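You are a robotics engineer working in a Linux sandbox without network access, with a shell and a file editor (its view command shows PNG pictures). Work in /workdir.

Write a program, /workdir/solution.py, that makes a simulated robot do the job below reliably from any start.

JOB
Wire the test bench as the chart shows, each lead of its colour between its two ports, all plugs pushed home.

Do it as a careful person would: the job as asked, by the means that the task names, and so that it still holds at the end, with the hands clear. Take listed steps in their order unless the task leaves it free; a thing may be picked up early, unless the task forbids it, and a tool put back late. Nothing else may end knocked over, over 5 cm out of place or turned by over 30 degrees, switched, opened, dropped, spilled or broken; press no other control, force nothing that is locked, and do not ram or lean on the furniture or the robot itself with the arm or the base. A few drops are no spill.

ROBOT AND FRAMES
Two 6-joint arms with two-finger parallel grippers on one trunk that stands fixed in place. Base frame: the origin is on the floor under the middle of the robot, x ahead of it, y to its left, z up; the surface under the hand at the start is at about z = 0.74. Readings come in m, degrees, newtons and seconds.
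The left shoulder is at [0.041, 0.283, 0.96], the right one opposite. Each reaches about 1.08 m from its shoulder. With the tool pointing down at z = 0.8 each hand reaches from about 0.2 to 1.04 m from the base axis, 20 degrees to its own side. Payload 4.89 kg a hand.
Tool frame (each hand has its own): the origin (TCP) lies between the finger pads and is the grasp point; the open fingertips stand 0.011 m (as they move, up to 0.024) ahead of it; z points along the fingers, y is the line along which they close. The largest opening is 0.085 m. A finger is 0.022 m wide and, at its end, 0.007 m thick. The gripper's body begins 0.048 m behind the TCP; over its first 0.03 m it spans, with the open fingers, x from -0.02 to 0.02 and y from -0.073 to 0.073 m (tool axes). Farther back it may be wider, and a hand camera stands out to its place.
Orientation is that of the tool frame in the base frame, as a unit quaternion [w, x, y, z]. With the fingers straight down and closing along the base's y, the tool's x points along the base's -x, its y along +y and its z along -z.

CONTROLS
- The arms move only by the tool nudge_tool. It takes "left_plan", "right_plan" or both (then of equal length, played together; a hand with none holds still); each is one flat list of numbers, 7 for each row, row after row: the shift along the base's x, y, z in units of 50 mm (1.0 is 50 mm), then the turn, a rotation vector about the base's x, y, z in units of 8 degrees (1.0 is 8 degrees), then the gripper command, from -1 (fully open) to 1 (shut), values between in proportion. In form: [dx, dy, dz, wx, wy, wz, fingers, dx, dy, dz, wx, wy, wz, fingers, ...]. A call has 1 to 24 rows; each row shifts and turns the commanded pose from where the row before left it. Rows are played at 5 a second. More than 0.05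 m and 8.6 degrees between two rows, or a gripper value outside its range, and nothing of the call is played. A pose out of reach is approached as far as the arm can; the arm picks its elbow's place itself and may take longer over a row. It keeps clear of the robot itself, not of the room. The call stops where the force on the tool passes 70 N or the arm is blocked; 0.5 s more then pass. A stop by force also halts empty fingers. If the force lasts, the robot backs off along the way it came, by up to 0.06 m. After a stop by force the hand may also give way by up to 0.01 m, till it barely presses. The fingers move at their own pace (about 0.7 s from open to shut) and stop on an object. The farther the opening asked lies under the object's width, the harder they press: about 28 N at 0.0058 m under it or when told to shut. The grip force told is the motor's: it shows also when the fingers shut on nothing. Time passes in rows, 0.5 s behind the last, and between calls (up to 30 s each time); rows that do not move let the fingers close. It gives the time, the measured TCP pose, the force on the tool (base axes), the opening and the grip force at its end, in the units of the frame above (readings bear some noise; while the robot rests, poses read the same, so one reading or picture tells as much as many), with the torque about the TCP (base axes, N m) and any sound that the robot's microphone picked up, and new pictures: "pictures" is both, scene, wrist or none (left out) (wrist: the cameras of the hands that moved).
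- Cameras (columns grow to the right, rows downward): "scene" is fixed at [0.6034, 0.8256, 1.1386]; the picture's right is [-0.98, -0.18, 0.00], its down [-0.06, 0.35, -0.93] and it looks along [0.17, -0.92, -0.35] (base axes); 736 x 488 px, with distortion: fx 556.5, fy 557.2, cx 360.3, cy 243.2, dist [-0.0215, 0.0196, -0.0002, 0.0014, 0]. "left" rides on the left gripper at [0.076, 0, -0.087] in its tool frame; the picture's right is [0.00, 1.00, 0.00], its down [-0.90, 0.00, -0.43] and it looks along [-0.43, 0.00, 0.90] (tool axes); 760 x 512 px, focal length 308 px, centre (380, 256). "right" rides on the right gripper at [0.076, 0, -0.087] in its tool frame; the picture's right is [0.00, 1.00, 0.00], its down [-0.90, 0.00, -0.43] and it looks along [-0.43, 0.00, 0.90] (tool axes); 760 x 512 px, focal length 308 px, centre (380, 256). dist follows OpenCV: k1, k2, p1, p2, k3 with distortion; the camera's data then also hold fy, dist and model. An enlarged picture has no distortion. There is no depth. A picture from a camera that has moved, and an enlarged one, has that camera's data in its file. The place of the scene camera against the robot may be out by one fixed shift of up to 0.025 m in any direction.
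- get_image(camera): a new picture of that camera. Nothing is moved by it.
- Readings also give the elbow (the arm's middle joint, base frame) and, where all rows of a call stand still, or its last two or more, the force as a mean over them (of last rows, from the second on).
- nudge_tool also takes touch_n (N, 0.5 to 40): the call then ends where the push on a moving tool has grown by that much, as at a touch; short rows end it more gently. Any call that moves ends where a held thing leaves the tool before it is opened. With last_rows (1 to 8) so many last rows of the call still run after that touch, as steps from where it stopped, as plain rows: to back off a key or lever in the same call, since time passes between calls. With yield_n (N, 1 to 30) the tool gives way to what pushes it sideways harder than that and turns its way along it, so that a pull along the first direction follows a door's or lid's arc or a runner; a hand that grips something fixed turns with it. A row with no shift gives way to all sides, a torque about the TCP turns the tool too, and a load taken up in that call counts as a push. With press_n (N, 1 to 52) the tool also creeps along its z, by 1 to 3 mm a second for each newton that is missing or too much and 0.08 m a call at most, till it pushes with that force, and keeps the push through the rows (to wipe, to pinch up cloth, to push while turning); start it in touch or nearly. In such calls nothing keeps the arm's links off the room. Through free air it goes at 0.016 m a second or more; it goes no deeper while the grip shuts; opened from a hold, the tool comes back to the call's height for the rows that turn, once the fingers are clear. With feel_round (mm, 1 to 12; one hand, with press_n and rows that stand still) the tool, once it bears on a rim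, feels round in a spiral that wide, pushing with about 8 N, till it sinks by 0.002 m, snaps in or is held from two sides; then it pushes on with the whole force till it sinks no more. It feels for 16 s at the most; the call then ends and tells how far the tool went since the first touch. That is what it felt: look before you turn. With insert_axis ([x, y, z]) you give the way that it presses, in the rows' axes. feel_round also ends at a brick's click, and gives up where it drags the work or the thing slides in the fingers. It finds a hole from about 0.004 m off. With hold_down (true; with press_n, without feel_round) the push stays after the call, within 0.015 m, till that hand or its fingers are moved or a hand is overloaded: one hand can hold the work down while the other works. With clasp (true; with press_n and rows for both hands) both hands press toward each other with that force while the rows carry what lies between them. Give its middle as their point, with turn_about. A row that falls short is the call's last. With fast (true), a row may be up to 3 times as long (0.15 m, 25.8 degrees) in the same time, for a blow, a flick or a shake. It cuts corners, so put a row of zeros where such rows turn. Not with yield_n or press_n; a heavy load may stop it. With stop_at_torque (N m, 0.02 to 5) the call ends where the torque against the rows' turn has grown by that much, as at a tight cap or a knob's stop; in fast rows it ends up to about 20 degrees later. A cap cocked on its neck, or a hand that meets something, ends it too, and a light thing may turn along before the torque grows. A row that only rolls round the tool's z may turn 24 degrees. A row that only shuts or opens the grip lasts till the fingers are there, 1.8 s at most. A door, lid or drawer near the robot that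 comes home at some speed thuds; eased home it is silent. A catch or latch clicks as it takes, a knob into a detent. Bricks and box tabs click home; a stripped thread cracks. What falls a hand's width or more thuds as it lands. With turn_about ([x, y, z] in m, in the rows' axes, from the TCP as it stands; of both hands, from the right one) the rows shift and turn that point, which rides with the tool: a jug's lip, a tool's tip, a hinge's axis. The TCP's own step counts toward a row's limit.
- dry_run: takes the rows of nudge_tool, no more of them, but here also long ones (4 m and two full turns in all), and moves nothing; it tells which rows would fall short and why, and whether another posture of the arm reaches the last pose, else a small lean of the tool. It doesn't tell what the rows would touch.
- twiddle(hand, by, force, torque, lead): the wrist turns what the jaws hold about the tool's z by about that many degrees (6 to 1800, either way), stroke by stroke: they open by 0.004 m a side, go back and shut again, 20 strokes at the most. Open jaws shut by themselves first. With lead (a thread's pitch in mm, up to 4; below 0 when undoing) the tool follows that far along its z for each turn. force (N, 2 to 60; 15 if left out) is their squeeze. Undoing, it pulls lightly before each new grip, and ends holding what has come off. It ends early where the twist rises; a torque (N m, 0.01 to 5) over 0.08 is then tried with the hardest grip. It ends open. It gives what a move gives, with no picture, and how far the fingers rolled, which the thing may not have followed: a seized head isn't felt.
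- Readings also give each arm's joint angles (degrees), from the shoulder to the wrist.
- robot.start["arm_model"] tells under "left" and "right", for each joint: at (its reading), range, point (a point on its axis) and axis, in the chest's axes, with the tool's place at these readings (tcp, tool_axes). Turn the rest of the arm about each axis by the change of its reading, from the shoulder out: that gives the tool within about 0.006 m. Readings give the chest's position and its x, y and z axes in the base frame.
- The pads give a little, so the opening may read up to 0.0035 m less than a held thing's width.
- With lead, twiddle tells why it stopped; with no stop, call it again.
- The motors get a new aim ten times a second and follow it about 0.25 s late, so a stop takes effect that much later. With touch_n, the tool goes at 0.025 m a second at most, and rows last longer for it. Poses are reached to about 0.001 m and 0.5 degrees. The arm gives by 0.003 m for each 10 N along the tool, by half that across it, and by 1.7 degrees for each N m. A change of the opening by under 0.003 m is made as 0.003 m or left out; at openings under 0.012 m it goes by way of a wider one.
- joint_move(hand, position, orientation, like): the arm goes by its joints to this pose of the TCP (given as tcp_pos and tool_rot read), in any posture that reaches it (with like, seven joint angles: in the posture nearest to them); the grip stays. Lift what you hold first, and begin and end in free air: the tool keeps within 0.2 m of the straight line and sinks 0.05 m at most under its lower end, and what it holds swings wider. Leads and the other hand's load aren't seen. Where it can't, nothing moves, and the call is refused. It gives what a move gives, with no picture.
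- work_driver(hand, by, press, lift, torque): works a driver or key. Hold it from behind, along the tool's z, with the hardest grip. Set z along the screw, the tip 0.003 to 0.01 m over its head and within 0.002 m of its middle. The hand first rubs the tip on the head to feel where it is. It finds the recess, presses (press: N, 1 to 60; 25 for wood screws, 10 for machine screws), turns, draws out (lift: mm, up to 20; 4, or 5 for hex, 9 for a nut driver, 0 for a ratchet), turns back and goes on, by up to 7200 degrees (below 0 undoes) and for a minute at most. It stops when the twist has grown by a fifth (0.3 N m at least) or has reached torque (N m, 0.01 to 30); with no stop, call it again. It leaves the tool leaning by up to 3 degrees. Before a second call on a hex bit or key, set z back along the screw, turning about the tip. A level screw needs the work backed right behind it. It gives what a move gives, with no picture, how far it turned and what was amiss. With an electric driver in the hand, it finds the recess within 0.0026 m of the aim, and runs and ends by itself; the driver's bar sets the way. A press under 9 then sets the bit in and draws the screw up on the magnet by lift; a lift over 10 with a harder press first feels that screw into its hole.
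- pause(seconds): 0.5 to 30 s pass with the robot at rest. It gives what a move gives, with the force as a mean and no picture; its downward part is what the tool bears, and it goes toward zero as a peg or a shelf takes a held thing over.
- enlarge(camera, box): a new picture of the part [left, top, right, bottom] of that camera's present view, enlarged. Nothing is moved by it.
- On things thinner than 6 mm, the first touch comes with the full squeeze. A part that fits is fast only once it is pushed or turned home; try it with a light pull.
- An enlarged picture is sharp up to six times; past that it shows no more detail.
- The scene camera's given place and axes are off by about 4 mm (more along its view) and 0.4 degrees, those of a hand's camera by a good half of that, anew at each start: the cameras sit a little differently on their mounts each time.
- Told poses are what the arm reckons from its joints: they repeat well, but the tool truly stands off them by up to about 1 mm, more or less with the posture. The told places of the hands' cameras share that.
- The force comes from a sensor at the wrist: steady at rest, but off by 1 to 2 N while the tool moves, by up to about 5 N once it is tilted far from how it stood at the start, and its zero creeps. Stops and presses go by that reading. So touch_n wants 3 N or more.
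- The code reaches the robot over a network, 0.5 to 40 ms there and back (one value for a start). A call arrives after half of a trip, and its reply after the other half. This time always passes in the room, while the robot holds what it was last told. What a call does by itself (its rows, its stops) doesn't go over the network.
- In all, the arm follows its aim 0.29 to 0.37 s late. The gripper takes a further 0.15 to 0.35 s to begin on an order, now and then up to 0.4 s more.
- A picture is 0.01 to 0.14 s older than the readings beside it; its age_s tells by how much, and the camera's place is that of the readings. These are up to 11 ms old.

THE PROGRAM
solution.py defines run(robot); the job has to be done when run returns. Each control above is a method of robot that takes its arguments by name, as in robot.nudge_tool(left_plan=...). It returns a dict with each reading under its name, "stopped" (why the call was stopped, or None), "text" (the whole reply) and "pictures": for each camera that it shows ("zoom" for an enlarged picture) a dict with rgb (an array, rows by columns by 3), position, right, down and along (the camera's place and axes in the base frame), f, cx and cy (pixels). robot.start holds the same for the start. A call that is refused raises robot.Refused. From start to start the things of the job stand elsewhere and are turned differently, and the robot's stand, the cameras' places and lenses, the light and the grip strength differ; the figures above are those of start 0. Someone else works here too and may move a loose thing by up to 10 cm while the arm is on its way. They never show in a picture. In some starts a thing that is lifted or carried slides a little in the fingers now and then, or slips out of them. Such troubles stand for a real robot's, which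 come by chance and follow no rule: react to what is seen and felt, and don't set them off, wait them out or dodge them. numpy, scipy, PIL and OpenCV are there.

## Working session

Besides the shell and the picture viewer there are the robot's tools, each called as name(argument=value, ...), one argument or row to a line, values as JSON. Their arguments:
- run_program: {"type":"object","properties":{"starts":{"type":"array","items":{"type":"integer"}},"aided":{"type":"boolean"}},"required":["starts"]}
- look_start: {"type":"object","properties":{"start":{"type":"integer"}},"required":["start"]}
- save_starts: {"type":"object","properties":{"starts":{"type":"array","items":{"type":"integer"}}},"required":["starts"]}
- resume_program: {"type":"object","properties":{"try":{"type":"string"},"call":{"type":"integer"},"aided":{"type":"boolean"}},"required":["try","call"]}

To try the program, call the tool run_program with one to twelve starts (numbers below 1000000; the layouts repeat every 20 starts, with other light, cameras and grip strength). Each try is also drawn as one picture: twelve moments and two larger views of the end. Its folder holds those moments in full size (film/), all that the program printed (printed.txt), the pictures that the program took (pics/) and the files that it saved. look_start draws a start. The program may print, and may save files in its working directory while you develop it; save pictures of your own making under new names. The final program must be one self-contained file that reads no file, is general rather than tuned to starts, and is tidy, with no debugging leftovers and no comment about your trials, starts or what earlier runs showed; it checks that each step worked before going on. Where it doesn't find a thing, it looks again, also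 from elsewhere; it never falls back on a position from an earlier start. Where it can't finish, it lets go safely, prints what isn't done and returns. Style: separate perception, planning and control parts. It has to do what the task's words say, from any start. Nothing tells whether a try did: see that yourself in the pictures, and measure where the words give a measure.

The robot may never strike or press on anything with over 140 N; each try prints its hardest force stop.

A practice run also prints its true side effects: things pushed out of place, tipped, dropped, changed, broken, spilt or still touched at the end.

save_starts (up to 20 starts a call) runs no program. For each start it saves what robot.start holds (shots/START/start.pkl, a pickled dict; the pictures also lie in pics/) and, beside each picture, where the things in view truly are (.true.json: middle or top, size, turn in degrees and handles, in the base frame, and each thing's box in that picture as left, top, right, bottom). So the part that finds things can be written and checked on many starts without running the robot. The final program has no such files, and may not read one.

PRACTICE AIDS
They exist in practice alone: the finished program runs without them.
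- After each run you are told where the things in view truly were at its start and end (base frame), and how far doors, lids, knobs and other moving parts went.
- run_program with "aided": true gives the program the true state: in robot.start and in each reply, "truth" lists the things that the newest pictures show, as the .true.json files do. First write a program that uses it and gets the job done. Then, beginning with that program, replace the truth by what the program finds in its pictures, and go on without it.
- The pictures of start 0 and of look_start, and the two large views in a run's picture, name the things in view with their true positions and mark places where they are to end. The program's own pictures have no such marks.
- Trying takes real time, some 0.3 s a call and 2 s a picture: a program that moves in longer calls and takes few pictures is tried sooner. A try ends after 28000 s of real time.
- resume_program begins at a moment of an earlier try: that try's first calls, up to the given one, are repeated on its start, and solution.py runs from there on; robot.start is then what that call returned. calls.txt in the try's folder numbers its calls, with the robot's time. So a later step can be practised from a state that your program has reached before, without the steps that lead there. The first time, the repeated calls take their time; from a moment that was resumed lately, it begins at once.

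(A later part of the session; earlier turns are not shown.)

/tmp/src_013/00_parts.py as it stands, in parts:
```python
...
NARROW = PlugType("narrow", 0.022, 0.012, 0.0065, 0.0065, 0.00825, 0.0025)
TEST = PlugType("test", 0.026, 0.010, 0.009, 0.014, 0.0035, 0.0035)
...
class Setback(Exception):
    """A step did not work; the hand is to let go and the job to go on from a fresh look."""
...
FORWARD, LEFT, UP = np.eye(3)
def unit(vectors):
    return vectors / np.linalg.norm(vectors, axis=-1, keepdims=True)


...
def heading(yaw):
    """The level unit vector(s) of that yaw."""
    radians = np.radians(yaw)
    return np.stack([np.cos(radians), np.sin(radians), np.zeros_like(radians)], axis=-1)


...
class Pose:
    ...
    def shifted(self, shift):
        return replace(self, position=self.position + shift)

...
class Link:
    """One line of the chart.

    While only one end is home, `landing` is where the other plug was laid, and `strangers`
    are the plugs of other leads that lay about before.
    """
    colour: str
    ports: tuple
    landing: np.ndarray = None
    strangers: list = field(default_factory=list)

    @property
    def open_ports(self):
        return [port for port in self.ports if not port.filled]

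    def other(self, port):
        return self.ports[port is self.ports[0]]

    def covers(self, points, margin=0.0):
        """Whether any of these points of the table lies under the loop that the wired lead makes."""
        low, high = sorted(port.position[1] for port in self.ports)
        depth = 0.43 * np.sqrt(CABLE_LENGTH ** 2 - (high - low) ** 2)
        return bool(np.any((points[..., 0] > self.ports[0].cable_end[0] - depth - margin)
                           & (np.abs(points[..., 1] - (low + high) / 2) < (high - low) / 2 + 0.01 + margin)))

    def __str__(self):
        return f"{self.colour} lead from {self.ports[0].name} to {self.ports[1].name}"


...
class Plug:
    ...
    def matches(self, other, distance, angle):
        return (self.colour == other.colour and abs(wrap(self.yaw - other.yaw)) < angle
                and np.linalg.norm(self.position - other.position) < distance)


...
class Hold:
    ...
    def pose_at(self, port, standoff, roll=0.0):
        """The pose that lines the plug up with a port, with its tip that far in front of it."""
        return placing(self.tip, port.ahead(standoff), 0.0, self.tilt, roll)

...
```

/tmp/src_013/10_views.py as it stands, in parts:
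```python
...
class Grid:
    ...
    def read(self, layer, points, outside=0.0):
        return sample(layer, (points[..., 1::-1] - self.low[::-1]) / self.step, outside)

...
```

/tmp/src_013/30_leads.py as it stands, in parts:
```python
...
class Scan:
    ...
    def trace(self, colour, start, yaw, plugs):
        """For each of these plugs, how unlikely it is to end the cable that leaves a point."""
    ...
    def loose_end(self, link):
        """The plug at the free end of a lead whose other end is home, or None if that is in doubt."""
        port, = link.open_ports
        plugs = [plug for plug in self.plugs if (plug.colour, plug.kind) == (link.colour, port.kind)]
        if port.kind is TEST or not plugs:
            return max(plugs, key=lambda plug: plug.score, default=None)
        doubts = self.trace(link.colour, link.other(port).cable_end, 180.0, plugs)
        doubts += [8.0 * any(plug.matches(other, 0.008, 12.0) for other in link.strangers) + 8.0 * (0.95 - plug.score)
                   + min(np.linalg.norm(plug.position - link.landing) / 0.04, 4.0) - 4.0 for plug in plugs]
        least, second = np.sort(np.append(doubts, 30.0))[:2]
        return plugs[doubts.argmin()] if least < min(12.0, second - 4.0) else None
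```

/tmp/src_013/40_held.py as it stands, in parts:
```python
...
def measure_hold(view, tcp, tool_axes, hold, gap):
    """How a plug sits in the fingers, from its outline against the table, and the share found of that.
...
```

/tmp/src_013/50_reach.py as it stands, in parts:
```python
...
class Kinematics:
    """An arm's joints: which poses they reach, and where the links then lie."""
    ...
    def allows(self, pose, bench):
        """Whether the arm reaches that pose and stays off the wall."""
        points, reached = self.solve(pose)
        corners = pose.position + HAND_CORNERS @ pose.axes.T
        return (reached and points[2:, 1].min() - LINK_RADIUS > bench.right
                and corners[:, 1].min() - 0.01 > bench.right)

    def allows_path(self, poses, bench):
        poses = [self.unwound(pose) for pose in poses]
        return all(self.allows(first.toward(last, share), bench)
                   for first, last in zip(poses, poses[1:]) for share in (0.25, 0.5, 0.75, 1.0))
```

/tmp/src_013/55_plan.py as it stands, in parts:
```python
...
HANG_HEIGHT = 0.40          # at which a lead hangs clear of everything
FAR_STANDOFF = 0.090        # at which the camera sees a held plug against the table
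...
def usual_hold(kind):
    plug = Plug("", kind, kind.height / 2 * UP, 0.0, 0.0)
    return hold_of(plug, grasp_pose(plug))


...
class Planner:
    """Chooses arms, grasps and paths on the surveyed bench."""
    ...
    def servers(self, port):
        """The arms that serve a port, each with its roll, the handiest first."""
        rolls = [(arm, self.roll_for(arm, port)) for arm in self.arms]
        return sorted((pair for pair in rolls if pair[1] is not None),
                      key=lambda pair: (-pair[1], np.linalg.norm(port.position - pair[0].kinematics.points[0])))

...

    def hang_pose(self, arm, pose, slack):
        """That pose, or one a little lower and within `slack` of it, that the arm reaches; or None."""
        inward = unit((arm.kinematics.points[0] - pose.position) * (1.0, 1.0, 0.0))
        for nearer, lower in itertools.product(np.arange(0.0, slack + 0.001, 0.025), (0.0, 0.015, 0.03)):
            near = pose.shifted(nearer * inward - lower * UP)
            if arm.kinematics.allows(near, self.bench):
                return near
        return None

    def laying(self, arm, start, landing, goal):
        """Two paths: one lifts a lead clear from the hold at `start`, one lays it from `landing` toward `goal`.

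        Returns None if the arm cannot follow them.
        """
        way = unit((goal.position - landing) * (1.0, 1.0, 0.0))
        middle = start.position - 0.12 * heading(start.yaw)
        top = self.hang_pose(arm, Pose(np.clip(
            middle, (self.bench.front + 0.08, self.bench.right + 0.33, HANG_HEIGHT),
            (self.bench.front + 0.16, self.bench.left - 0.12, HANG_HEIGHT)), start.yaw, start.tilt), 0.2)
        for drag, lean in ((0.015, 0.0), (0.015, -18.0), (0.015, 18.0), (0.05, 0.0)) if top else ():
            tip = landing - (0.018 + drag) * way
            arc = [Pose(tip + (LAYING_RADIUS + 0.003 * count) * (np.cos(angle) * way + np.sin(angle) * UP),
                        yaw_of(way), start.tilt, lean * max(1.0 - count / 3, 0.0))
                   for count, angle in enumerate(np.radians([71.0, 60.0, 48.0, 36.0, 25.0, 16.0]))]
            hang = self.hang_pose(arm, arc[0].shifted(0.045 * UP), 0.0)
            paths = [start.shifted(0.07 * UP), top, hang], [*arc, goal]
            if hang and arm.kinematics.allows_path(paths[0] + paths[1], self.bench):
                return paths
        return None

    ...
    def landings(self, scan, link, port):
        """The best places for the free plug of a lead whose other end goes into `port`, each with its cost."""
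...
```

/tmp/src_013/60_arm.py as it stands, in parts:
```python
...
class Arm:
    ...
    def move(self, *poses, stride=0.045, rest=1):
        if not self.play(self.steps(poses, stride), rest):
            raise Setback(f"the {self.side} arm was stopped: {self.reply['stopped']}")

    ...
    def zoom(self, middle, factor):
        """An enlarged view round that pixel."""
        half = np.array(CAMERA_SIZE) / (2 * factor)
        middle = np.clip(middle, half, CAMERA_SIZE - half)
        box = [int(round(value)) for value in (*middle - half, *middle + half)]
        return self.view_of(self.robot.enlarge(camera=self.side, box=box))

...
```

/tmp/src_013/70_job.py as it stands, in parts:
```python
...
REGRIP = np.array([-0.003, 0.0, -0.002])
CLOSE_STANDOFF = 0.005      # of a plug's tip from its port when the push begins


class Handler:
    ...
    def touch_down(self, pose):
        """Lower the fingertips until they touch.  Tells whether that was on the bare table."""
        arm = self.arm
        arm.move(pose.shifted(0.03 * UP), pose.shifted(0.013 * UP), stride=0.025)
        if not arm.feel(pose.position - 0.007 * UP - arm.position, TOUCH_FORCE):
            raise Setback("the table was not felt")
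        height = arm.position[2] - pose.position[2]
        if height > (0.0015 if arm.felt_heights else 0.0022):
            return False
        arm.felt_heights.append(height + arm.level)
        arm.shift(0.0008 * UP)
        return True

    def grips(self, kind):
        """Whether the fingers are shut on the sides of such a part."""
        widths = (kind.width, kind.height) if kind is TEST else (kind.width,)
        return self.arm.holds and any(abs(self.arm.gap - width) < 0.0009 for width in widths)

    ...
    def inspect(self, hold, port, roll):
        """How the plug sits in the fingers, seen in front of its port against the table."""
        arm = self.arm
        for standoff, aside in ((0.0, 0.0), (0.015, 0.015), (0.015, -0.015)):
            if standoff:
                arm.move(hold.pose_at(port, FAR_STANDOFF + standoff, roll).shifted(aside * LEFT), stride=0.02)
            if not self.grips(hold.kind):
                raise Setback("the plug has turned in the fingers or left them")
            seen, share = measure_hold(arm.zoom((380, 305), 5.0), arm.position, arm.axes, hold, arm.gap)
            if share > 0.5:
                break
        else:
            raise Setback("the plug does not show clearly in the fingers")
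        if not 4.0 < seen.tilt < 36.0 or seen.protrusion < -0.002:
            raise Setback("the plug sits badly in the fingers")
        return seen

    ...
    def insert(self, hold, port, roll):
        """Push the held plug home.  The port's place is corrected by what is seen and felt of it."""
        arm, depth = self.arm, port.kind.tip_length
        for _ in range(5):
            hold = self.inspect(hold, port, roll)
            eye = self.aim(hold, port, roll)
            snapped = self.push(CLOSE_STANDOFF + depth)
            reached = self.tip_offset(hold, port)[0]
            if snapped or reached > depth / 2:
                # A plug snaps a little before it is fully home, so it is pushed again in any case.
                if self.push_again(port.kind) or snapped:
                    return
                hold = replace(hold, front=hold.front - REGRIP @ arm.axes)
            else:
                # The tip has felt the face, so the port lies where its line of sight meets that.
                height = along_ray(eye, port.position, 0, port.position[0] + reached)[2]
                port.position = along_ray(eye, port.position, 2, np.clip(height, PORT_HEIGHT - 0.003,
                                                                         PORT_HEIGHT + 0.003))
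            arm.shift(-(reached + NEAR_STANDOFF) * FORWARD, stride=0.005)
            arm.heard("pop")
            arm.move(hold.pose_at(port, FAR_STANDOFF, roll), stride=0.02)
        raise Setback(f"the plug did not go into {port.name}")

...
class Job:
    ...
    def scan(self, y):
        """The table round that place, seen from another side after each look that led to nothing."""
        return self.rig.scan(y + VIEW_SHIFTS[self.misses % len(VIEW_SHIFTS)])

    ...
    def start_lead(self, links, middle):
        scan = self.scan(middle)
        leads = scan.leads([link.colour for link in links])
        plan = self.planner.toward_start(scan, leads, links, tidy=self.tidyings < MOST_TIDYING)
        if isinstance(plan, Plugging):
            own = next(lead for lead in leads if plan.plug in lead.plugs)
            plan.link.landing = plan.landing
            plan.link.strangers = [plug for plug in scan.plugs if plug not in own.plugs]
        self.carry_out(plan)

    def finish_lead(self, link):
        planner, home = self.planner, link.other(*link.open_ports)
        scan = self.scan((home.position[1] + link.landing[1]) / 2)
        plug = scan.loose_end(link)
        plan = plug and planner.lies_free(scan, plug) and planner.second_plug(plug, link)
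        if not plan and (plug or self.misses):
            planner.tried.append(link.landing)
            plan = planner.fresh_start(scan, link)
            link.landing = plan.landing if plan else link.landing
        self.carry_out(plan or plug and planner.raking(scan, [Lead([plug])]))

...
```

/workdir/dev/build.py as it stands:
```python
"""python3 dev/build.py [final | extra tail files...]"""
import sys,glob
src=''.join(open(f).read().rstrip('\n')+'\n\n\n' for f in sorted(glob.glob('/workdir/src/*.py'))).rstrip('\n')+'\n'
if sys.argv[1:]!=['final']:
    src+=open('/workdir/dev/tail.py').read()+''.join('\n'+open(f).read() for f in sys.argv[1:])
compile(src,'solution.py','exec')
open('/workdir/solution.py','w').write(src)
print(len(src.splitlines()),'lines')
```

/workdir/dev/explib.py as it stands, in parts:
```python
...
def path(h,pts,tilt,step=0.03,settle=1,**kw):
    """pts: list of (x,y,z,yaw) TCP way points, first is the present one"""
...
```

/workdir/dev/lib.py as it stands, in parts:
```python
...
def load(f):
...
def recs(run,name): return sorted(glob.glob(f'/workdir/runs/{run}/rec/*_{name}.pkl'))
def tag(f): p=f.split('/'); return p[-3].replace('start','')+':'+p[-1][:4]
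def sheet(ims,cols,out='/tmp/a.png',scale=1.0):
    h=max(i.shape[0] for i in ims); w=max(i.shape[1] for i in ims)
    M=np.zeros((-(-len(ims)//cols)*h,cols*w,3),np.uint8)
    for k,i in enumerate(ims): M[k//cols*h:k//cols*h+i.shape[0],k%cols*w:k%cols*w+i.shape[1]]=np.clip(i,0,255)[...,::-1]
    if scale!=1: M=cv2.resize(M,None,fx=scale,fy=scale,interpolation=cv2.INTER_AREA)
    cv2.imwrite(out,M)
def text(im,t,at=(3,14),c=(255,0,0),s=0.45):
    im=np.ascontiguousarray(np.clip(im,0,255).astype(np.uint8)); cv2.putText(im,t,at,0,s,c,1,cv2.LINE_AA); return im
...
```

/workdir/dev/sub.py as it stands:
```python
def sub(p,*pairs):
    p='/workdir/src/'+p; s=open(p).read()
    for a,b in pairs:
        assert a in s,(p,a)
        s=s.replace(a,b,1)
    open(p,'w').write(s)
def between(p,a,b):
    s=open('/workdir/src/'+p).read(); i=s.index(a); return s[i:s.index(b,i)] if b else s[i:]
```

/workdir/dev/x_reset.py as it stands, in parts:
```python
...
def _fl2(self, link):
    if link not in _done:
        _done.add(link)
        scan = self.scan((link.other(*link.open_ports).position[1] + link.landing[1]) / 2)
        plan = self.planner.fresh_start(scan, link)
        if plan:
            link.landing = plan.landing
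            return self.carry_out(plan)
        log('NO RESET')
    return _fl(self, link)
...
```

```bash
cd /workdir && cat > /tmp/ed.py <<'EOF'
exec(open('/workdir/dev/sub.py').read())
sub('55_plan.py',
('''    def hang_pose(self, arm, pose, slack):
        """That pose, or one a little lower and within `slack` of it, that the arm reaches; or None."""
        inward = unit((arm.kinematics.points[0] - pose.position) * (1.0, 1.0, 0.0))
        for nearer, lower in itertools.product(np.arange(0.0, slack + 0.001, 0.025), (0.0, 0.015, 0.03)):
''','''    def top_pose(self, arm, start):
        """Where the arm can hold a lead clear of everything after lifting it from `start`; or None."""
        bench = self.bench
        pose = replace(start, position=np.clip(start.position - 0.12 * heading(start.yaw),
                                               (bench.front + 0.08, bench.right + 0.33, HANG_HEIGHT),
                                               (bench.front + 0.16, bench.left - 0.12, HANG_HEIGHT)), roll=0.0)
        inward = unit((arm.kinematics.points[0] - pose.position) * (1.0, 1.0, 0.0))
        for nearer, lower in itertools.product(np.arange(0.0, 0.21, 0.025), (0.0, 0.015, 0.03)):
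'''),
('''            if arm.kinematics.allows(near, self.bench):
                return near
''','''            if arm.kinematics.allows(near, bench):
                return near
'''),
(between('55_plan.py','        middle = start.position - 0.12','        for drag, lean'),'        top = self.top_pose(arm, start)\n'),
('''            hang = self.hang_pose(arm, arc[0].shifted(0.045 * UP), 0.0)
            paths = [start.shifted(0.07 * UP), top, hang], [*arc, goal]
            if hang and arm.kinematics.allows_path(paths[0] + paths[1], self.bench):
''','''            paths = [start.shifted(0.07 * UP), top, arc[0].shifted(0.045 * UP)], [*arc, goal]
            if arm.kinematics.allows_path(paths[0] + paths[1], self.bench):
'''))
sub('30_leads.py',
('''        if port.kind is TEST or not plugs:
            return max(plugs, key=lambda plug: plug.score, default=None)
        doubts = self.trace(link.colour, link.other(port).cable_end, 180.0, plugs)
        doubts += [8.0 * any(plug.matches(other, 0.008, 12.0) for other in link.strangers) + 8.0 * (0.95 - plug.score)
                   + min(np.linalg.norm(plug.position - link.landing) / 0.04, 4.0) - 4.0 for plug in plugs]
''','''        if port.kind is TEST:
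            return max(plugs, key=lambda plug: plug.score, default=None)
        plugs = [plug for plug in plugs if not any(plug.matches(other, 0.008, 12.0) for other in link.strangers)]
        if not plugs:
            return None
        doubts = self.trace(link.colour, link.other(port).cable_end, 180.0, plugs)
        doubts += [8.0 * (0.95 - plug.score) + min(np.linalg.norm(plug.position - link.landing) / 0.04, 4.0) - 4.0
                   for plug in plugs]
'''))
sub('00_parts.py',('''    are the plugs of other leads that lay about before.''','''    are the plugs that lay about before.'''))
sub('70_job.py',
('''            own = next(lead for lead in leads if plan.plug in lead.plugs)
            plan.link.landing = plan.landing
            plan.link.strangers = [plug for plug in scan.plugs if plug not in own.plugs]
''','''            plan.link.landing, plan.link.strangers = plan.landing, scan.plugs
'''),
('''            link.landing = plan.landing if plan else link.landing
''','''            if plan:
                link.landing, link.strangers = plan.landing, [other for other in scan.plugs if other is not plug]
'''),
(between('70_job.py','''        arm = self.arm
        for standoff, aside in''','        if not 4.0 < seen.tilt'),
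'''        arm, seen, best_share = self.arm, hold, 0.3
        for standoff, aside in ((0.0, 0.0), (0.015, 0.015), (0.015, -0.015)):
            if standoff:
                arm.move(hold.pose_at(port, FAR_STANDOFF + standoff, roll).shifted(aside * LEFT), stride=0.02)
            if not self.grips(hold.kind):
                raise Setback("the plug has turned in the fingers or left them")
            measured, share = measure_hold(arm.zoom((380, 305), 5.0), arm.position, arm.axes, hold, arm.gap)
            if share > best_share:
                seen, best_share = measured, share
            if share > 0.5:
                break
'''),
('if snapped or reached > depth / 2:','if snapped or reached > 0.45 * depth:'),
('''            else:
                # The tip has felt the face''','''            elif reached < FACE_DOUBT:
                # The tip has felt the face'''),
('''CLOSE_STANDOFF = 0.005      # of a plug's tip from its port when the push begins
''','''CLOSE_STANDOFF = 0.005      # of a plug's tip from its port when the push begins
FACE_DOUBT = 0.0033         # how far a device's face may lie behind its seen place
'''))
EOF
python3 /tmp/ed.py && cat > /tmp/feas.py <<'EOF'
exec(open('/workdir/dev/lib.py').read())
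R={}
for r in sorted(glob.glob('/workdir/runs/0*_start*')):
    b=os.path.basename(r)
    if recs(b,'survey'): R[int(r.split('start')[1])%20]=b
class S:
    def clutter_at(s,p): return 0.0
for s in range(20):
    if s not in R: print(s,'none'); continue
    try: b,links,frame=load(recs(R[s],'survey')[0])
    except Exception as e: print(s,R[s],e); continue
    d=pickle.load(open(f'/workdir/shots/{s}/start.pkl','rb'))
    links=links or b.links
    P=Planner(b,[types.SimpleNamespace(side=c,kinematics=Kinematics(d,c,frame)) for c in ('left','right')])
    out=[]
    for l in links:
        n=[]
        for port in l.ports:
            if port.kind is NARROW: continue
            k=0; Ls=P.landings(S(),l,port)
            for c,landing in Ls:
                ok=False
                for arm,roll in P.servers(port):
                    goal=usual_hold(port.kind).pose_at(port,FAR_STANDOFF,roll); st=usual_hold(port.kind).pose_at(port,0.03,roll)
                    if P.laying(arm,st,landing,goal): ok=True; break
                k+=ok
            n.append('%d/%d'%(k,len(Ls)))
        out.append(l.colour[0]+':'+','.join(n))
    print(s,R[s],'face %.2f yaw %.0f'%(b.face,frame.yaw),' '.join(out),flush=True)
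EOF
time python3 /tmp/feas.py
```

```text
0 013_start0 face 0.91 yaw -0 w:4/7 w:3/3 w:7/7 w:7/7 r:3/6,7/7 b:1/2,7/7 y:0/0,7/7 b:0/0,4/7
1 013_start1 face 0.90 yaw 0 w:4/7 w:3/3 w:7/7 w:7/7 r:3/7,7/7 b:1/2,7/7 y:0/0,7/7 b:0/0,4/7
2 016_start2 face 0.90 yaw -0 w:4/7 w:3/3 w:7/7 w:7/7 r:3/6,7/7 b:1/2,7/7 y:0/0,6/6 b:0/0,3/6
3 014_start3 face 0.91 yaw 0 w:4/7 w:3/3 w:7/7 w:7/7 r:3/6,7/7 b:1/2,7/7 y:0/0,7/7 b:0/0,4/7
4 none
5 014_start5 face 0.91 yaw -0 w:5/7 w:3/3 w:7/7 w:7/7 r:2/4,7/7 b:0/1,7/7 y:0/0,7/7 b:0/0,3/7
6 none
7 012_start7 face 0.91 yaw -0 w:4/7 w:3/3 w:7/7 w:7/7 r:3/6,7/7 b:1/2,7/7 y:0/0,7/7 b:0/0,4/7
8 013_start8 face 0.90 yaw 0 w:4/7 w:4/4 w:7/7 w:7/7 r:3/6,7/7 b:1/2,7/7 y:0/0,7/7 b:0/0,4/7
9 014_start9 face 0.91 yaw 0 w:4/7 w:3/3 w:7/7 w:7/7 r:3/7,7/7 b:1/2,7/7 y:0/0,7/7 b:0/0,4/7
10 none
11 014_start11 face 0.90 yaw -0 w:4/7 w:3/3 w:7/7 w:7/7 r:3/7,7/7 b:1/2,7/7 y:0/0,7/7 b:0/0,5/7
12 012_start12 face 0.91 yaw 0 w:7/7 w:3/3 w:7/7 w:7/7 r:4/7,7/7 b:2/3,7/7 y:0/0,7/7 b:0/0,6/7
13 014_start13 face 0.90 yaw 0 w:4/7 w:3/3 w:7/7 w:7/7 r:3/6,7/7 b:1/2,7/7 y:0/0,7/7 b:0/0,4/7
14 013_start14 face 0.90 yaw 0 w:5/7 w:4/4 w:7/7 w:7/7 r:2/5,7/7 b:0/1,7/7 y:0/0,7/7 b:0/0,3/7
15 none
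16 011_start16 face 0.90 yaw 45 w:7/7 w:3/3 w:7/7 w:7/7 r:2/7,6/6 b:1/4,6/6 y:0/0,5/5 b:0/0,4/4
17 014_start17 face 0.91 yaw -0 w:7/7 w:3/3 w:7/7 w:7/7 r:4/7,7/7 b:2/4,7/7 y:0/0,7/7 b:0/0,6/7
18 014_start18 face 0.90 yaw -0 w:7/7 w:3/3 w:7/7 w:7/7 r:3/7,7/7 b:2/3,7/7 y:0/0,7/7 b:0/0,6/7
19 012_start19 face 0.91 yaw -0 w:7/7 w:3/3 w:7/7 w:7/7 r:4/7,7/7 b:2/4,7/7 y:0/0,7/7 b:0/0,7/7
real	1m36.182s
user	1m36.162s
sys	0m0.096s
```

```bash
cd /workdir && python3 dev/build.py && python3 -c "import ast;ast.parse(open('solution.py').read())" && rm -rf /tmp/src_019 && cp -r src /tmp/src_019 && df -h . | tail -1
```

```text
2058 lines
/dev/vda        252G  6.1G   76G   8% /
```

run_program(
  starts=[731204,58206,412907,990010,265512,143715,870016,356719],
)

```text
start 731204: the program ran to its end; ended at 849 s after 468 calls; force stops 0; side effects: none; picture: runs/019_start731204/film.png
truly, at the start (base frame, m): white charging lead middle [0.675, 0.21, 0.742]; wide plug middle [0.671, 0.376, 0.744], turned 3.0 degrees; narrow plug middle [0.657, 0.046, 0.743], turned 166.0 degrees; white charging lead middle [0.711, 0.112, 0.742]; wide plug middle [0.732, 0.278, 0.744], turned -8.0 degrees; narrow plug middle [0.685, -0.051, 0.743], turned 170.0 degrees; white charging lead middle [0.744, 0.13, 0.742]; wide plug middle [0.769, 0.295, 0.744], turned -9.0 degrees; narrow plug middle [0.719, -0.033, 0.743], turned 171.0 degrees; white charging lead middle [0.808, 0.209, 0.742]; wide plug middle [0.82, 0.376, 0.744], turned -4.0 degrees; narrow plug middle [0.797, 0.045, 0.743], turned 176.0 degrees; red test lead middle [0.646, -0.247, 0.743]; red test plug middle [0.653, -0.08, 0.744], turned -2.0 degrees; red test plug middle [0.639, -0.415,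 0.744], turned 178.0 degrees; black test lead middle [0.735, -0.271, 0.743]
truly, at the end (base frame, m): white charging lead middle [0.822, 0.226, 0.762]; wide plug middle [0.893, 0.133, 0.78], turned -90.0 degrees; narrow plug middle [0.893, 0.328, 0.78], turned -90.0 degrees; white charging lead middle [0.82, 0.147, 0.76]; wide plug middle [0.893, 0.061, 0.78], turned -90.0 degrees; narrow plug middle [0.893, 0.243, 0.78], turned -90.0 degrees; white charging lead middle [0.82, 0.076, 0.76]; wide plug middle [0.893, 0.169, 0.78], turned -90.0 degrees; narrow plug middle [0.893, -0.013, 0.78], turned -90.0 degrees; white charging lead middle [0.822, -0.001, 0.76]; wide plug middle [0.893, 0.097, 0.78], turned -90.0 degrees; narrow plug middle [0.893, -0.097, 0.78], turned -90.0 degrees; red test lead middle [0.809, -0.233, 0.766]; red test plug middle [0.894, -0.306, 0.78], turned -90.0 degrees; red test plug middle [0.894, -0.175, 0.78], turned -90.0 degrees; black test lead middle [0.805, -0.24, 0.76]
0 setbacks; ['All eight leads are wired as the chart shows.']

start 58206: the program ran to its end; ended at 55 s after 46 calls; force stops 0; side effects: none; picture: runs/019_start58206/film.png
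truly, at the start (base frame, m): white charging lead middle [0.687, 0.134, 0.742]; wide plug middle [0.68, 0.301, 0.744], turned 2.0 degrees; narrow plug middle [0.694, -0.03, 0.743], turned -178.0 degrees; white charging lead middle [0.78, 0.027, 0.742]; wide plug middle [0.754, 0.192, 0.744], turned 9.0 degrees; narrow plug middle [0.805, -0.136, 0.743], turned -171.0 degrees; white charging lead middle [0.78, 0.193, 0.743]; wide plug middle [0.723, 0.35, 0.744], turned 20.0 degrees; narrow plug middle [0.837, 0.039, 0.744], turned -160.0 degrees; white charging lead middle [0.824, 0.148, 0.742]; wide plug middle [0.835, 0.314, 0.744], turned -4.0 degrees; narrow plug middle [0.813, -0.017, 0.743], turned 176.0 degrees; red test lead middle [0.812, -0.432, 0.744]; red test plug middle [0.87, -0.275, 0.744], turned -12.0 degrees; red test plug middle [0.751, -0.587, 0.744], turned 162.0 degrees; black test lead middle [0.718, -0.372, 0.743]
truly, at the end (base frame, m): white charging lead middle [0.687, 0.134, 0.742]; wide plug middle [0.68, 0.301, 0.744], turned 2.0 degrees; narrow plug middle [0.694, -0.03, 0.743], turned -178.0 degrees; white charging lead middle [0.78, 0.027, 0.742]; wide plug middle [0.754, 0.192, 0.744], turned 9.0 degrees; narrow plug middle [0.805, -0.136, 0.743], turned -171.0 degrees; white charging lead middle [0.78, 0.193, 0.743]; wide plug middle [0.723, 0.35, 0.744], turned 20.0 degrees; narrow plug middle [0.837, 0.039, 0.744], turned -160.0 degrees; white charging lead middle [0.824, 0.148, 0.742]; wide plug middle [0.835, 0.314, 0.744], turned -4.0 degrees; narrow plug middle [0.813, -0.017, 0.743], turned 176.0 degrees; red test lead middle [0.812, -0.432, 0.744]; red test plug middle [0.87, -0.275, 0.744], turned -12.0 degrees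; red test plug middle [0.751, -0.587, 0.744], turned 162.0 degrees; black test lead middle [0.718, -0.372, 0.743]
0 setbacks; ['The bench is not wired: the chart could not be read.']

start 412907: the program ran to its end; ended at 995 s after 523 calls; force stops 0; side effects: none; picture: runs/019_start412907/film.png
truly, at the start (base frame, m): white charging lead middle [0.722, 0.167, 0.742]; wide plug middle [0.728, 0.334, 0.744], turned -2.0 degrees; narrow plug middle [0.717, 0.003, 0.743], turned 178.0 degrees; white charging lead middle [0.863, 0.085, 0.742]; wide plug middle [0.872, 0.252, 0.744], turned -4.0 degrees; narrow plug middle [0.851, -0.079, 0.743], turned 177.0 degrees; white charging lead middle [0.806, 0.186, 0.742]; wide plug middle [0.775, 0.35, 0.744], turned 13.0 degrees; narrow plug middle [0.831, 0.024, 0.743], turned -173.0 degrees; white charging lead middle [0.807, 0.202, 0.743]; wide plug middle [0.848, 0.362, 0.744], turned -10.0 degrees; narrow plug middle [0.778, 0.042, 0.743], turned 179.0 degrees; red test lead middle [0.68, -0.367, 0.743]; red test plug middle [0.685, -0.2, 0.744], turned -2.0 degrees; red test plug middle [0.675, -0.535, 0.744], turned 178.0 degrees; black test lead middle [0.735, -0.335, 0.743]
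truly, at the end (base frame, m): white charging lead middle [0.82, 0.097, 0.76]; wide plug middle [0.893, 0.011, 0.78], turned -90.0 degrees; narrow plug middle [0.893, 0.193, 0.78], turned -90.0 degrees; white charging lead middle [0.824, 0.176, 0.759]; wide plug middle [0.893, 0.083, 0.78], turned -90.0 degrees; narrow plug middle [0.893, 0.277, 0.78], turned -90.0 degrees; white charging lead middle [0.822, -0.052, 0.76]; wide plug middle [0.893, 0.047, 0.78], turned -90.0 degrees; narrow plug middle [0.893, -0.147, 0.78], turned -90.0 degrees; white charging lead middle [0.82, 0.025, 0.76]; wide plug middle [0.893, 0.119, 0.78], turned -90.0 degrees; narrow plug middle [0.893, -0.063, 0.78], turned -90.0 degrees; red test lead middle [0.809, -0.287, 0.763]; red test plug middle [0.894, -0.356, 0.78], turned -90.0 degrees; red test plug middle [0.894, -0.225, 0.78], turned -90.0 degrees; black test lead middle [0.806, -0.284, 0.761]
0 setbacks; ['All eight leads are wired as the chart shows.']

start 990010: the program ran to its end; ended at 809 s after 453 calls; force stops 0; side effects: none; picture: runs/019_start990010/film.png
truly, at the start (base frame, m): white charging lead middle [0.7, 0.031, 0.742]; wide plug middle [0.668, 0.195, 0.744], turned 11.0 degrees; narrow plug middle [0.739, -0.129, 0.743], turned -167.0 degrees; white charging lead middle [0.702, 0.001, 0.743]; wide plug middle [0.741, 0.162, 0.744], turned -12.0 degrees; narrow plug middle [0.677, -0.16, 0.743], turned 180.0 degrees; white charging lead middle [0.797, 0.15, 0.743]; wide plug middle [0.78, 0.312, 0.744], turned -3.0 degrees; narrow plug middle [0.875, 0.015, 0.743], turned -131.0 degrees; white charging lead middle [0.783, 0.1, 0.742]; wide plug middle [0.801, 0.266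, 0.744], turned -8.0 degrees; narrow plug middle [0.756, -0.063, 0.743], turned 169.0 degrees; red test lead middle [0.671, -0.225, 0.743]; red test plug middle [0.648, -0.059, 0.744], turned 8.0 degrees; red test plug middle [0.695, -0.391, 0.744], turned -172.0 degrees; black test lead middle [0.852, -0.209, 0.743]
truly, at the end (base frame, m): white charging lead middle [0.818, 0.026, 0.762]; wide plug middle [0.893, 0.119, 0.78], turned -90.0 degrees; narrow plug middle [0.893, -0.063, 0.78], turned -90.0 degrees; white charging lead middle [0.821, 0.175, 0.762]; wide plug middle [0.893, 0.083, 0.78], turned -90.0 degrees; narrow plug middle [0.893, 0.277, 0.78], turned -90.0 degrees; white charging lead middle [0.823, -0.052, 0.76]; wide plug middle [0.893, 0.047, 0.78], turned -90.0 degrees; narrow plug middle [0.893, -0.147, 0.78], turned -90.0 degrees; white charging lead middle [0.82, 0.097, 0.76]; wide plug middle [0.893, 0.011, 0.78], turned -90.0 degrees; narrow plug middle [0.893, 0.193, 0.78], turned -90.0 degrees; red test lead middle [0.809, -0.283, 0.765]; red test plug middle [0.894, -0.356, 0.78], turned -90.0 degrees; red test plug middle [0.894, -0.225, 0.78], turned -90.0 degrees; black test lead middle [0.805, -0.29, 0.761]
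0 setbacks; ['All eight leads are wired as the chart shows.']

start 265512: the program ran to its end; ended at 866 s after 473 calls; force stops 0; side effects: none; picture: runs/019_start265512/film.png
truly, at the start (base frame, m): white charging lead middle [0.785, 0.135, 0.745]; wide plug middle [0.726, 0.291, 0.744], turned 18.0 degrees; narrow plug middle [0.838, -0.022, 0.744], turned -166.0 degrees; white charging lead middle [0.768, 0.136, 0.743]; wide plug middle [0.798, 0.299, 0.744], turned -10.0 degrees; narrow plug middle [0.739, -0.026, 0.743], turned 171.0 degrees; white charging lead middle [0.766, 0.066, 0.743]; wide plug middle [0.784, 0.23, 0.748], turned -22.0 degrees; narrow plug middle [0.78, -0.098, 0.743], turned -176.0 degrees; white charging lead middle [0.818, 0.007, 0.742]; wide plug middle [0.84, 0.172, 0.744], turned -8.0 degrees; narrow plug middle [0.795, -0.156, 0.743], turned 172.0 degrees; red test lead middle [0.665, -0.293, 0.743]; red test plug middle [0.652, -0.126, 0.744], turned 4.0 degrees; red test plug middle [0.677, -0.46, 0.744], turned -176.0 degrees; black test lead middle [0.802, -0.37, 0.743]
truly, at the end (base frame, m): white charging lead middle [0.82, -0.024, 0.759]; wide plug middle [0.893, 0.069, 0.78], turned -90.0 degrees; narrow plug middle [0.893, -0.113, 0.78], turned -90.0 degrees; white charging lead middle [0.82, 0.047, 0.76]; wide plug middle [0.893, -0.039, 0.78], turned -90.0 degrees; narrow plug middle [0.893, 0.143, 0.78], turned -90.0 degrees; white charging lead middle [0.82, -0.101, 0.765]; wide plug middle [0.893, -0.003, 0.78], turned -90.0 degrees; narrow plug middle [0.893, -0.196, 0.78], turned -90.0 degrees; white charging lead middle [0.822, 0.125, 0.763]; wide plug middle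 [0.893, 0.033, 0.78], turned -90.0 degrees; narrow plug middle [0.893, 0.227, 0.78], turned -90.0 degrees; red test lead middle [0.809, -0.336, 0.762]; red test plug middle [0.894, -0.275, 0.78], turned -90.0 degrees; red test plug middle [0.894, -0.406, 0.78], turned -90.0 degrees; black test lead middle [0.808, -0.335, 0.76]
0 setbacks; ['All eight leads are wired as the chart shows.']

start 143715: the program ran to its end; ended at 927 s after 490 calls; force stops 0; side effects: none; picture: runs/019_start143715/film.png
truly, at the start (base frame, m): white charging lead middle [0.733, 0.013, 0.743]; wide plug middle [0.693, 0.175, 0.745], turned 11.0 degrees; narrow plug middle [0.773, -0.147, 0.743], turned -166.0 degrees; white charging lead middle [0.704, 0.088, 0.742]; wide plug middle [0.728, 0.253, 0.744], turned -8.0 degrees; narrow plug middle [0.679, -0.075, 0.743], turned 171.0 degrees; white charging lead middle [0.785, 0.158, 0.742]; wide plug middle [0.781, 0.325, 0.744], turned 1.0 degrees; narrow plug middle [0.789, -0.006, 0.743], turned -179.0 degrees; white charging lead middle [0.877, 0.197, 0.742]; wide plug middle [0.908, 0.361, 0.744], turned -11.0 degrees; narrow plug middle [0.846, 0.035, 0.743], turned 169.0 degrees; red test lead middle [0.81, -0.422, 0.743]; red test plug middle [0.871, -0.267, 0.745], turned -18.0 degrees; red test plug middle [0.746, -0.577, 0.744], turned 158.0 degrees; black test lead middle [0.686, -0.329, 0.743]
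truly, at the end (base frame, m): white charging lead middle [0.82, 0.026, 0.76]; wide plug middle [0.893, 0.119, 0.78], turned -90.0 degrees; narrow plug middle [0.893, -0.063, 0.78], turned -90.0 degrees; white charging lead middle [0.82, 0.097, 0.76]; wide plug middle [0.893, 0.011, 0.78], turned -90.0 degrees; narrow plug middle [0.893, 0.193, 0.78], turned -90.0 degrees; white charging lead middle [0.822, -0.051, 0.76]; wide plug middle [0.893, 0.047, 0.78], turned -90.0 degrees; narrow plug middle [0.893, -0.147, 0.78], turned -90.0 degrees; white charging lead middle [0.822, 0.175, 0.763]; wide plug middle [0.893, 0.083, 0.78], turned -90.0 degrees; narrow plug middle [0.893, 0.277, 0.78], turned -90.0 degrees; red test lead middle [0.811, -0.284, 0.76]; red test plug middle [0.894, -0.356, 0.78], turned -90.0 degrees; red test plug middle [0.894, -0.225, 0.78], turned -90.0 degrees; black test lead middle [0.807, -0.287, 0.761]
1 setbacks; ['All eight leads are wired as the chart shows.']

start 870016: the program ran to its end; ended at 864 s after 479 calls; force stops 0; side effects: none; picture: runs/019_start870016/film.png
truly, at the start (base frame, m): white charging lead middle [0.409, 0.598, 0.743]; wide plug middle [0.296, 0.721, 0.744], turned 42.0 degrees; narrow plug middle [0.52, 0.477, 0.744], turned -137.0 degrees; white charging lead middle [0.48, 0.494, 0.743]; wide plug middle [0.396, 0.638, 0.746], turned 29.0 degrees; narrow plug middle [0.565, 0.352, 0.743], turned -149.0 degrees; white charging lead middle [0.507, 0.642, 0.743]; wide plug middle [0.356, 0.714, 0.744], turned 64.0 degrees; narrow plug middle [0.659, 0.582, 0.744], turned -107.0 degrees; white charging lead middle [0.599, 0.577, 0.742]; wide plug middle [0.482, 0.695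, 0.744], turned 48.0 degrees; narrow plug middle [0.719, 0.466, 0.743], turned -129.0 degrees; red test lead middle [0.754, 0.215, 0.743]; red test plug middle [0.625, 0.321, 0.744], turned 51.0 degrees; red test plug middle [0.885, 0.11, 0.745], turned -129.0 degrees; black test lead middle [0.791, 0.202, 0.743]
truly, at the end (base frame, m): white charging lead middle [0.652, 0.507, 0.765]; wide plug middle [0.634, 0.629, 0.78], turned -45.0 degrees; narrow plug middle [0.771, 0.492, 0.78], turned -45.0 degrees; white charging lead middle [0.493, 0.669, 0.763]; wide plug middle [0.608, 0.655, 0.78], turned -45.0 degrees; narrow plug middle [0.471, 0.792, 0.78], turned -45.0 degrees; white charging lead middle [0.599, 0.561, 0.76]; wide plug middle [0.583, 0.68, 0.78], turned -45.0 degrees; narrow plug middle [0.712, 0.551, 0.78], turned -45.0 degrees; white charging lead middle [0.546, 0.613, 0.76]; wide plug middle [0.659, 0.604, 0.78], turned -45.0 degrees; narrow plug middle [0.531, 0.732, 0.78], turned -45.0 degrees; red test lead middle [0.81, 0.334, 0.764]; red test plug middle [0.827, 0.438, 0.78], turned -45.0 degrees; red test plug middle [0.92, 0.345, 0.78], turned -45.0 degrees; black test lead middle [0.807, 0.332, 0.761]
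0 setbacks; ['All eight leads are wired as the chart shows.']

start 356719: the program ran to its end; ended at 904 s after 472 calls; force stops 0; side effects: none; picture: runs/019_start356719/film.png
truly, at the start (base frame, m): white charging lead middle [0.689, 0.101, 0.742]; wide plug middle [0.717, 0.265, 0.744], turned -10.0 degrees; narrow plug middle [0.661, -0.062, 0.743], turned 170.0 degrees; white charging lead middle [0.808, 0.098, 0.744]; wide plug middle [0.81, 0.264, 0.744], turned -9.0 degrees; narrow plug middle [0.843, -0.061, 0.747], turned -159.0 degrees; white charging lead middle [0.812, 0.037, 0.742]; wide plug middle [0.86, 0.197, 0.744], turned -18.0 degrees; narrow plug middle [0.776, -0.124, 0.743], turned 168.0 degrees; white charging lead middle [0.826, -0.032, 0.745]; wide plug middle [0.725, 0.091, 0.745], turned 58.0 degrees; narrow plug middle [0.877, -0.186, 0.743], turned -169.0 degrees; red test lead middle [0.69, -0.421, 0.743]; red test plug middle [0.695, -0.254, 0.744], turned -1.0 degrees; red test plug middle [0.686, -0.589, 0.744], turned 179.0 degrees; black test lead middle [0.808, -0.464, 0.743]
truly, at the end (base frame, m): white charging lead middle [0.82, -0.003, 0.76]; wide plug middle [0.893, -0.089, 0.78], turned -90.0 degrees; narrow plug middle [0.893, 0.093, 0.78], turned -90.0 degrees; white charging lead middle [0.82, -0.151, 0.764]; wide plug middle [0.893, -0.053, 0.78], turned -90.0 degrees; narrow plug middle [0.893, -0.247, 0.78], turned -90.0 degrees; white charging lead middle [0.823, 0.075, 0.759]; wide plug middle [0.893, -0.017, 0.78], turned -90.0 degrees; narrow plug middle [0.893, 0.176, 0.78], turned -90.0 degrees; white charging lead middle [0.82, -0.074, 0.759]; wide plug middle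 [0.893, 0.019, 0.78], turned -90.0 degrees; narrow plug middle [0.893, -0.163, 0.78], turned -90.0 degrees; red test lead middle [0.809, -0.386, 0.763]; red test plug middle [0.894, -0.325, 0.78], turned -90.0 degrees; red test plug middle [0.894, -0.456, 0.78], turned -90.0 degrees; black test lead middle [0.808, -0.385, 0.76]
0 setbacks; ['All eight leads are wired as the chart shows.']
```

```bash
cd /workdir && cat src/20_survey.py && grep -c read_chart runs/019_start58206/log.txt && cat > /tmp/c.py <<'EOF'
exec(open('/workdir/dev/lib.py').read())
fs=recs('019_start58206','read_chart')
sheet([text(load(f)[0].rgb,tag(f)) for f in fs[:9]],3,scale=0.6)
EOF
python3 /tmp/c.py
```

```text
# ======================================================================================
# Perception: the bench, its ports and the chart
# ======================================================================================

def find_front_edge(views):
    """The yaw in which the table lies beyond its front edge, or None."""
    points, inward = [], []
    for view in views:
        mask = smooth(table_mask(view), 3.0)
        rows, columns = np.nonzero(np.abs(mask - 0.5) < 0.07)
        pixels = np.stack([columns, rows], axis=1).astype(float)
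        slope = np.stack([np.gradient(mask, axis=k)[rows, columns] for k in (1, 0)], axis=1)
        points.append(view.on_table(pixels))
        inward.append(unit(view.on_table(pixels + unit(slope + 1e-9)) - points[-1]))
    points, inward = np.concatenate(points), np.concatenate(inward)
    best = np.zeros(len(points), bool)
    for yaw in np.arange(-75.0, 75.0, 1.0):
        facing = inward @ heading(yaw) > 0.95
        if facing.sum() > best.sum():
            depth = points @ heading(yaw)
            counts, edges = np.histogram(depth[facing], np.arange(0.0, 1.5, 0.005))
            middle = edges[np.convolve(counts, np.ones(3), "same").argmax()] + 0.0025
            on_line = facing & (np.abs(depth - middle) < 0.008)
            best = on_line if on_line.sum() > best.sum() else best
    if best.sum() < 150:
        return None
    along = cv2.fitLine(points[best, :2].astype(np.float32), cv2.DIST_HUBER, 0.001, 1e-4, 1e-4)
    return float(np.degrees(np.arctan(-along[0, 0] / along[1, 0])))


def measure_bench(views):
    """The bench's outline as far as the views show it, and whether they show all of it."""
    grid = Grid((0.1, -1.3), (1.5, 1.3), 0.002)
    seen, table = np.zeros((2,) + grid.points.shape[:2])
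    for view in views:
        shown = view.shows(grid.points)
        seen += shown
        table[shown] += sample(table_mask(view).astype(np.float32), view.project(grid.points[shown]))
    table, seen = table > 0.5 * seen, seen > 0
    widths = table.sum(1)
    front = np.argmax(widths > 0.5 * widths.max())
    strip = slice(front + 5, front + 100)
    right, left = np.nonzero(table[strip].sum(0) > 20)[0][[0, -1]]
    whole = all(seen[strip, np.clip(beyond, 0, len(grid.y) - 1)].sum() > 30
                for beyond in (right - 10, left + 10))
    ahead = 6
    ending = table[:-ahead] & seen[ahead:] & ~table[ahead:]
    last = front + 50 + np.argmax(ending[front + 50:].sum(1))
    if ending[last].sum() < 0.5 * (left - right):
        return Bench(grid.x[front], grid.y[right], grid.y[left], grid.x[front] + WORKING_DEPTH), False
    face = last + int(np.median(table[last:last + ahead + 1, ending[last]].sum(0)))
    return Bench(grid.x[front], grid.y[right], grid.y[left], grid.x[face]), whole


def port_zones(kind, step, ringed):
    """Soft masks of a port's hole, rim, coloured ring (if `ringed`) and surround, and their window."""
    across = np.arange(-round(0.009 / step), round(0.009 / step) + 1) * step
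    up = across[:, None]
    if kind is TEST:
        distance = np.hypot(across, up) - kind.tip_width / 2
    else:
        distance = np.maximum(np.abs(across) - kind.tip_width / 2, np.abs(up) - kind.tip_height / 2)
    limits = [PORT_PLAY, 2 * PORT_PLAY] + [SOCKET_RING - kind.tip_width / 2] * ringed
    within = [0.5 - 0.5 * np.tanh((distance - limit) / 0.0003) for limit in limits]
    zones = np.diff([np.zeros_like(distance), *within, np.ones_like(distance)], axis=0)
    return zones, distance < limits[-1] + 0.0012


def port_likeness(rgb, zones, window):
    """For each place of a face's picture, how much of its variance a port there would explain."""
    basis = np.linalg.qr(np.column_stack([np.ones(window.sum()), zones[:-1, window].T]))[0]
    kernels = np.zeros((basis.shape[1],) + window.shape)
    kernels[:, window] = basis.T
    rgb = rgb.astype(float)
    mean, *parts = [(cv2.filter2D(rgb, -1, kernel) ** 2).sum(-1) for kernel in kernels]
    variance = cv2.filter2D((rgb ** 2).sum(-1), -1, window.astype(float)) - mean
    return sum(parts) / (variance + 40.0 * window.sum())


def face_points(middle, across, up):
    """Points of the upright face through `middle`: rows run upward, columns to the left."""
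    return middle + np.stack(np.broadcast_arrays(0.0, across, up[:, None]), axis=-1)


def along_ray(eye, point, axis, value):
    """Where the ray from the eye through a point has that value on one axis."""
    return eye + (point - eye) * (value - eye[axis]) / (point[axis] - eye[axis])


def find_ports(view, bench):
    """The empty ports that a view shows."""
    step = 0.00025
    middle = np.array([bench.face, 0.0, PORT_HEIGHT])
    across = np.arange(bench.right, bench.left, step)
    across = across[view.shows(face_points(middle, across, np.zeros(1)))[0]]
    if len(across) < 100:
        return []
    points = face_points(middle, across, np.arange(-0.018, 0.018, step))
    rgb = smooth(view.colours(points), 0.8)
    ports = []
    for kind in (WIDE, NARROW, TEST):
        zones, window = port_zones(kind, step, ringed=kind is TEST)
        half = len(window) // 2
        usable = ndimage.minimum_filter(view.shows(points), len(window), mode="constant")
        score = usable * port_likeness(rgb, zones, window)
        for row, column in zip(*np.nonzero((score == ndimage.maximum_filter(score, 41)) & (score > 0.6))):
            patch = rgb[row - half:row + half + 1, column - half:column + half + 1]
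            ports.append(Port(kind, along_ray(view.eye, points[row, column], 2, PORT_HEIGHT),
                              np.median(patch[window & (zones[2] > 0.9)], axis=0), score[row, column]))
    return ports


def locate_port(view, port, reach):
    """Where a close view shows a port, within that reach of its known place, and how clearly."""
    step, position = 0.00015, port.position
    zones, window = port_zones(port.kind, step, ringed=False)
    half = len(window) // 2
    for search in (reach, 0.001):
        span = np.arange(-round(search / step) - half, round(search / step) + half + 1) * step
        points = face_points(position, span, span)
        score = port_likeness(smooth(view.colours(points), 1.0), zones, window)[half:-half, half:-half]
        peak = np.unravel_index(score.argmax(), score.shape)
        summits = ndimage.label(score >= 0.9 * score.max())[0]
        row, column = ndimage.center_of_mass(score - 0.89 * score.max(), summits, summits[peak])
        up, across = span[half] + step * np.array([row, column])
        position = along_ray(view.eye, position + up * UP + across * LEFT, 2, position[2])
    return position, float(score.max())


def settle_ports(sightings):
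    """One port for each place, the clearest of its sightings."""
    ports = []
    for port in sorted(sightings, key=lambda port: -port.score):
        if all(abs(port.position[1] - other.position[1]) > 0.02 for other in ports):
            ports.append(port)
    return sorted(ports, key=lambda port: -port.position[1])


def name_by_colour(ports, names, palette):
    """The ports in the order of these colour names."""
    seen, known = chroma([port.rgb for port in ports]), chroma([palette[name] for name in names])
    misfit = np.linalg.norm(known[:, None] - seen, axis=-1) ** 2
    return [ports[k] for k in optimize.linear_sum_assignment(misfit)[1]]


def read_chart(view):
    """The phones' colours from the top of the chart down, or None if their swatches don't show."""
    rgb = smooth(view.rgb, 1.2)[:view.clear_rows]
    tint = chroma(rgb)
    references = chroma([*PHONE_RGB.values(), TABLE_RGB, LEAD_RGB["white"], (220, 200, 210)])
    nearest = np.linalg.norm(tint[:, :, None] - references, axis=-1).argmin(-1)
    swatches = []
    for number in range(len(PHONE_RGB)):
        mask = ndimage.binary_opening((nearest == number) & (rgb.max(-1) > 60), iterations=2)
        _, _, stats, centres = cv2.connectedComponentsWithStats(mask.astype(np.uint8))
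        width, height, area = stats[:, 2:].T
        compact = (area > 0.6 * width * height) & (area > 40) & (area < 3000) & (width < 1.5 * height)
        swatches.append(np.column_stack([centres, np.sqrt(area)])[compact])
    for column in map(np.array, itertools.product(*swatches)):
        order = np.argsort(-column[:, 1])
        steps, size = np.diff(column[order, :2], axis=0), column[:, 2].mean()
        pitch = np.abs(steps.mean(0))
        if (np.ptp(steps, axis=0).max() < 0.4 * size and np.ptp(column[:, 2]) < 0.4 * size
                and pitch[0] < pitch[1] < 2.5 * size):
            return [list(PHONE_RGB)[k] for k in order]
    return None


def chart_links(ports, phone_colours):
    """The chart's lines: the hub's ports count from the left, and test sockets pair by colour."""
    hub, phones, sockets = ([port for port in ports if port.kind is kind] for kind in (WIDE, NARROW, TEST))
    links = []
    for number, (port, phone, colour) in enumerate(
            zip(hub, name_by_colour(phones, phone_colours, PHONE_RGB), phone_colours), start=1):
        port.name, phone.name = f"hub port {number}", f"the {colour} phone"
        links.append(Link("white", (port, phone)))
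    sockets = name_by_colour(sockets, TEST_COLOURS * 2, LEAD_RGB)
    for number, colour in enumerate(TEST_COLOURS):
        pair = sorted(sockets[number::len(TEST_COLOURS)], key=lambda port: -port.position[1])
        pair[0].name, pair[1].name = f"the left {colour} socket", f"the right {colour} socket"
        links.append(Link(colour, tuple(pair)))
    return links
15
```

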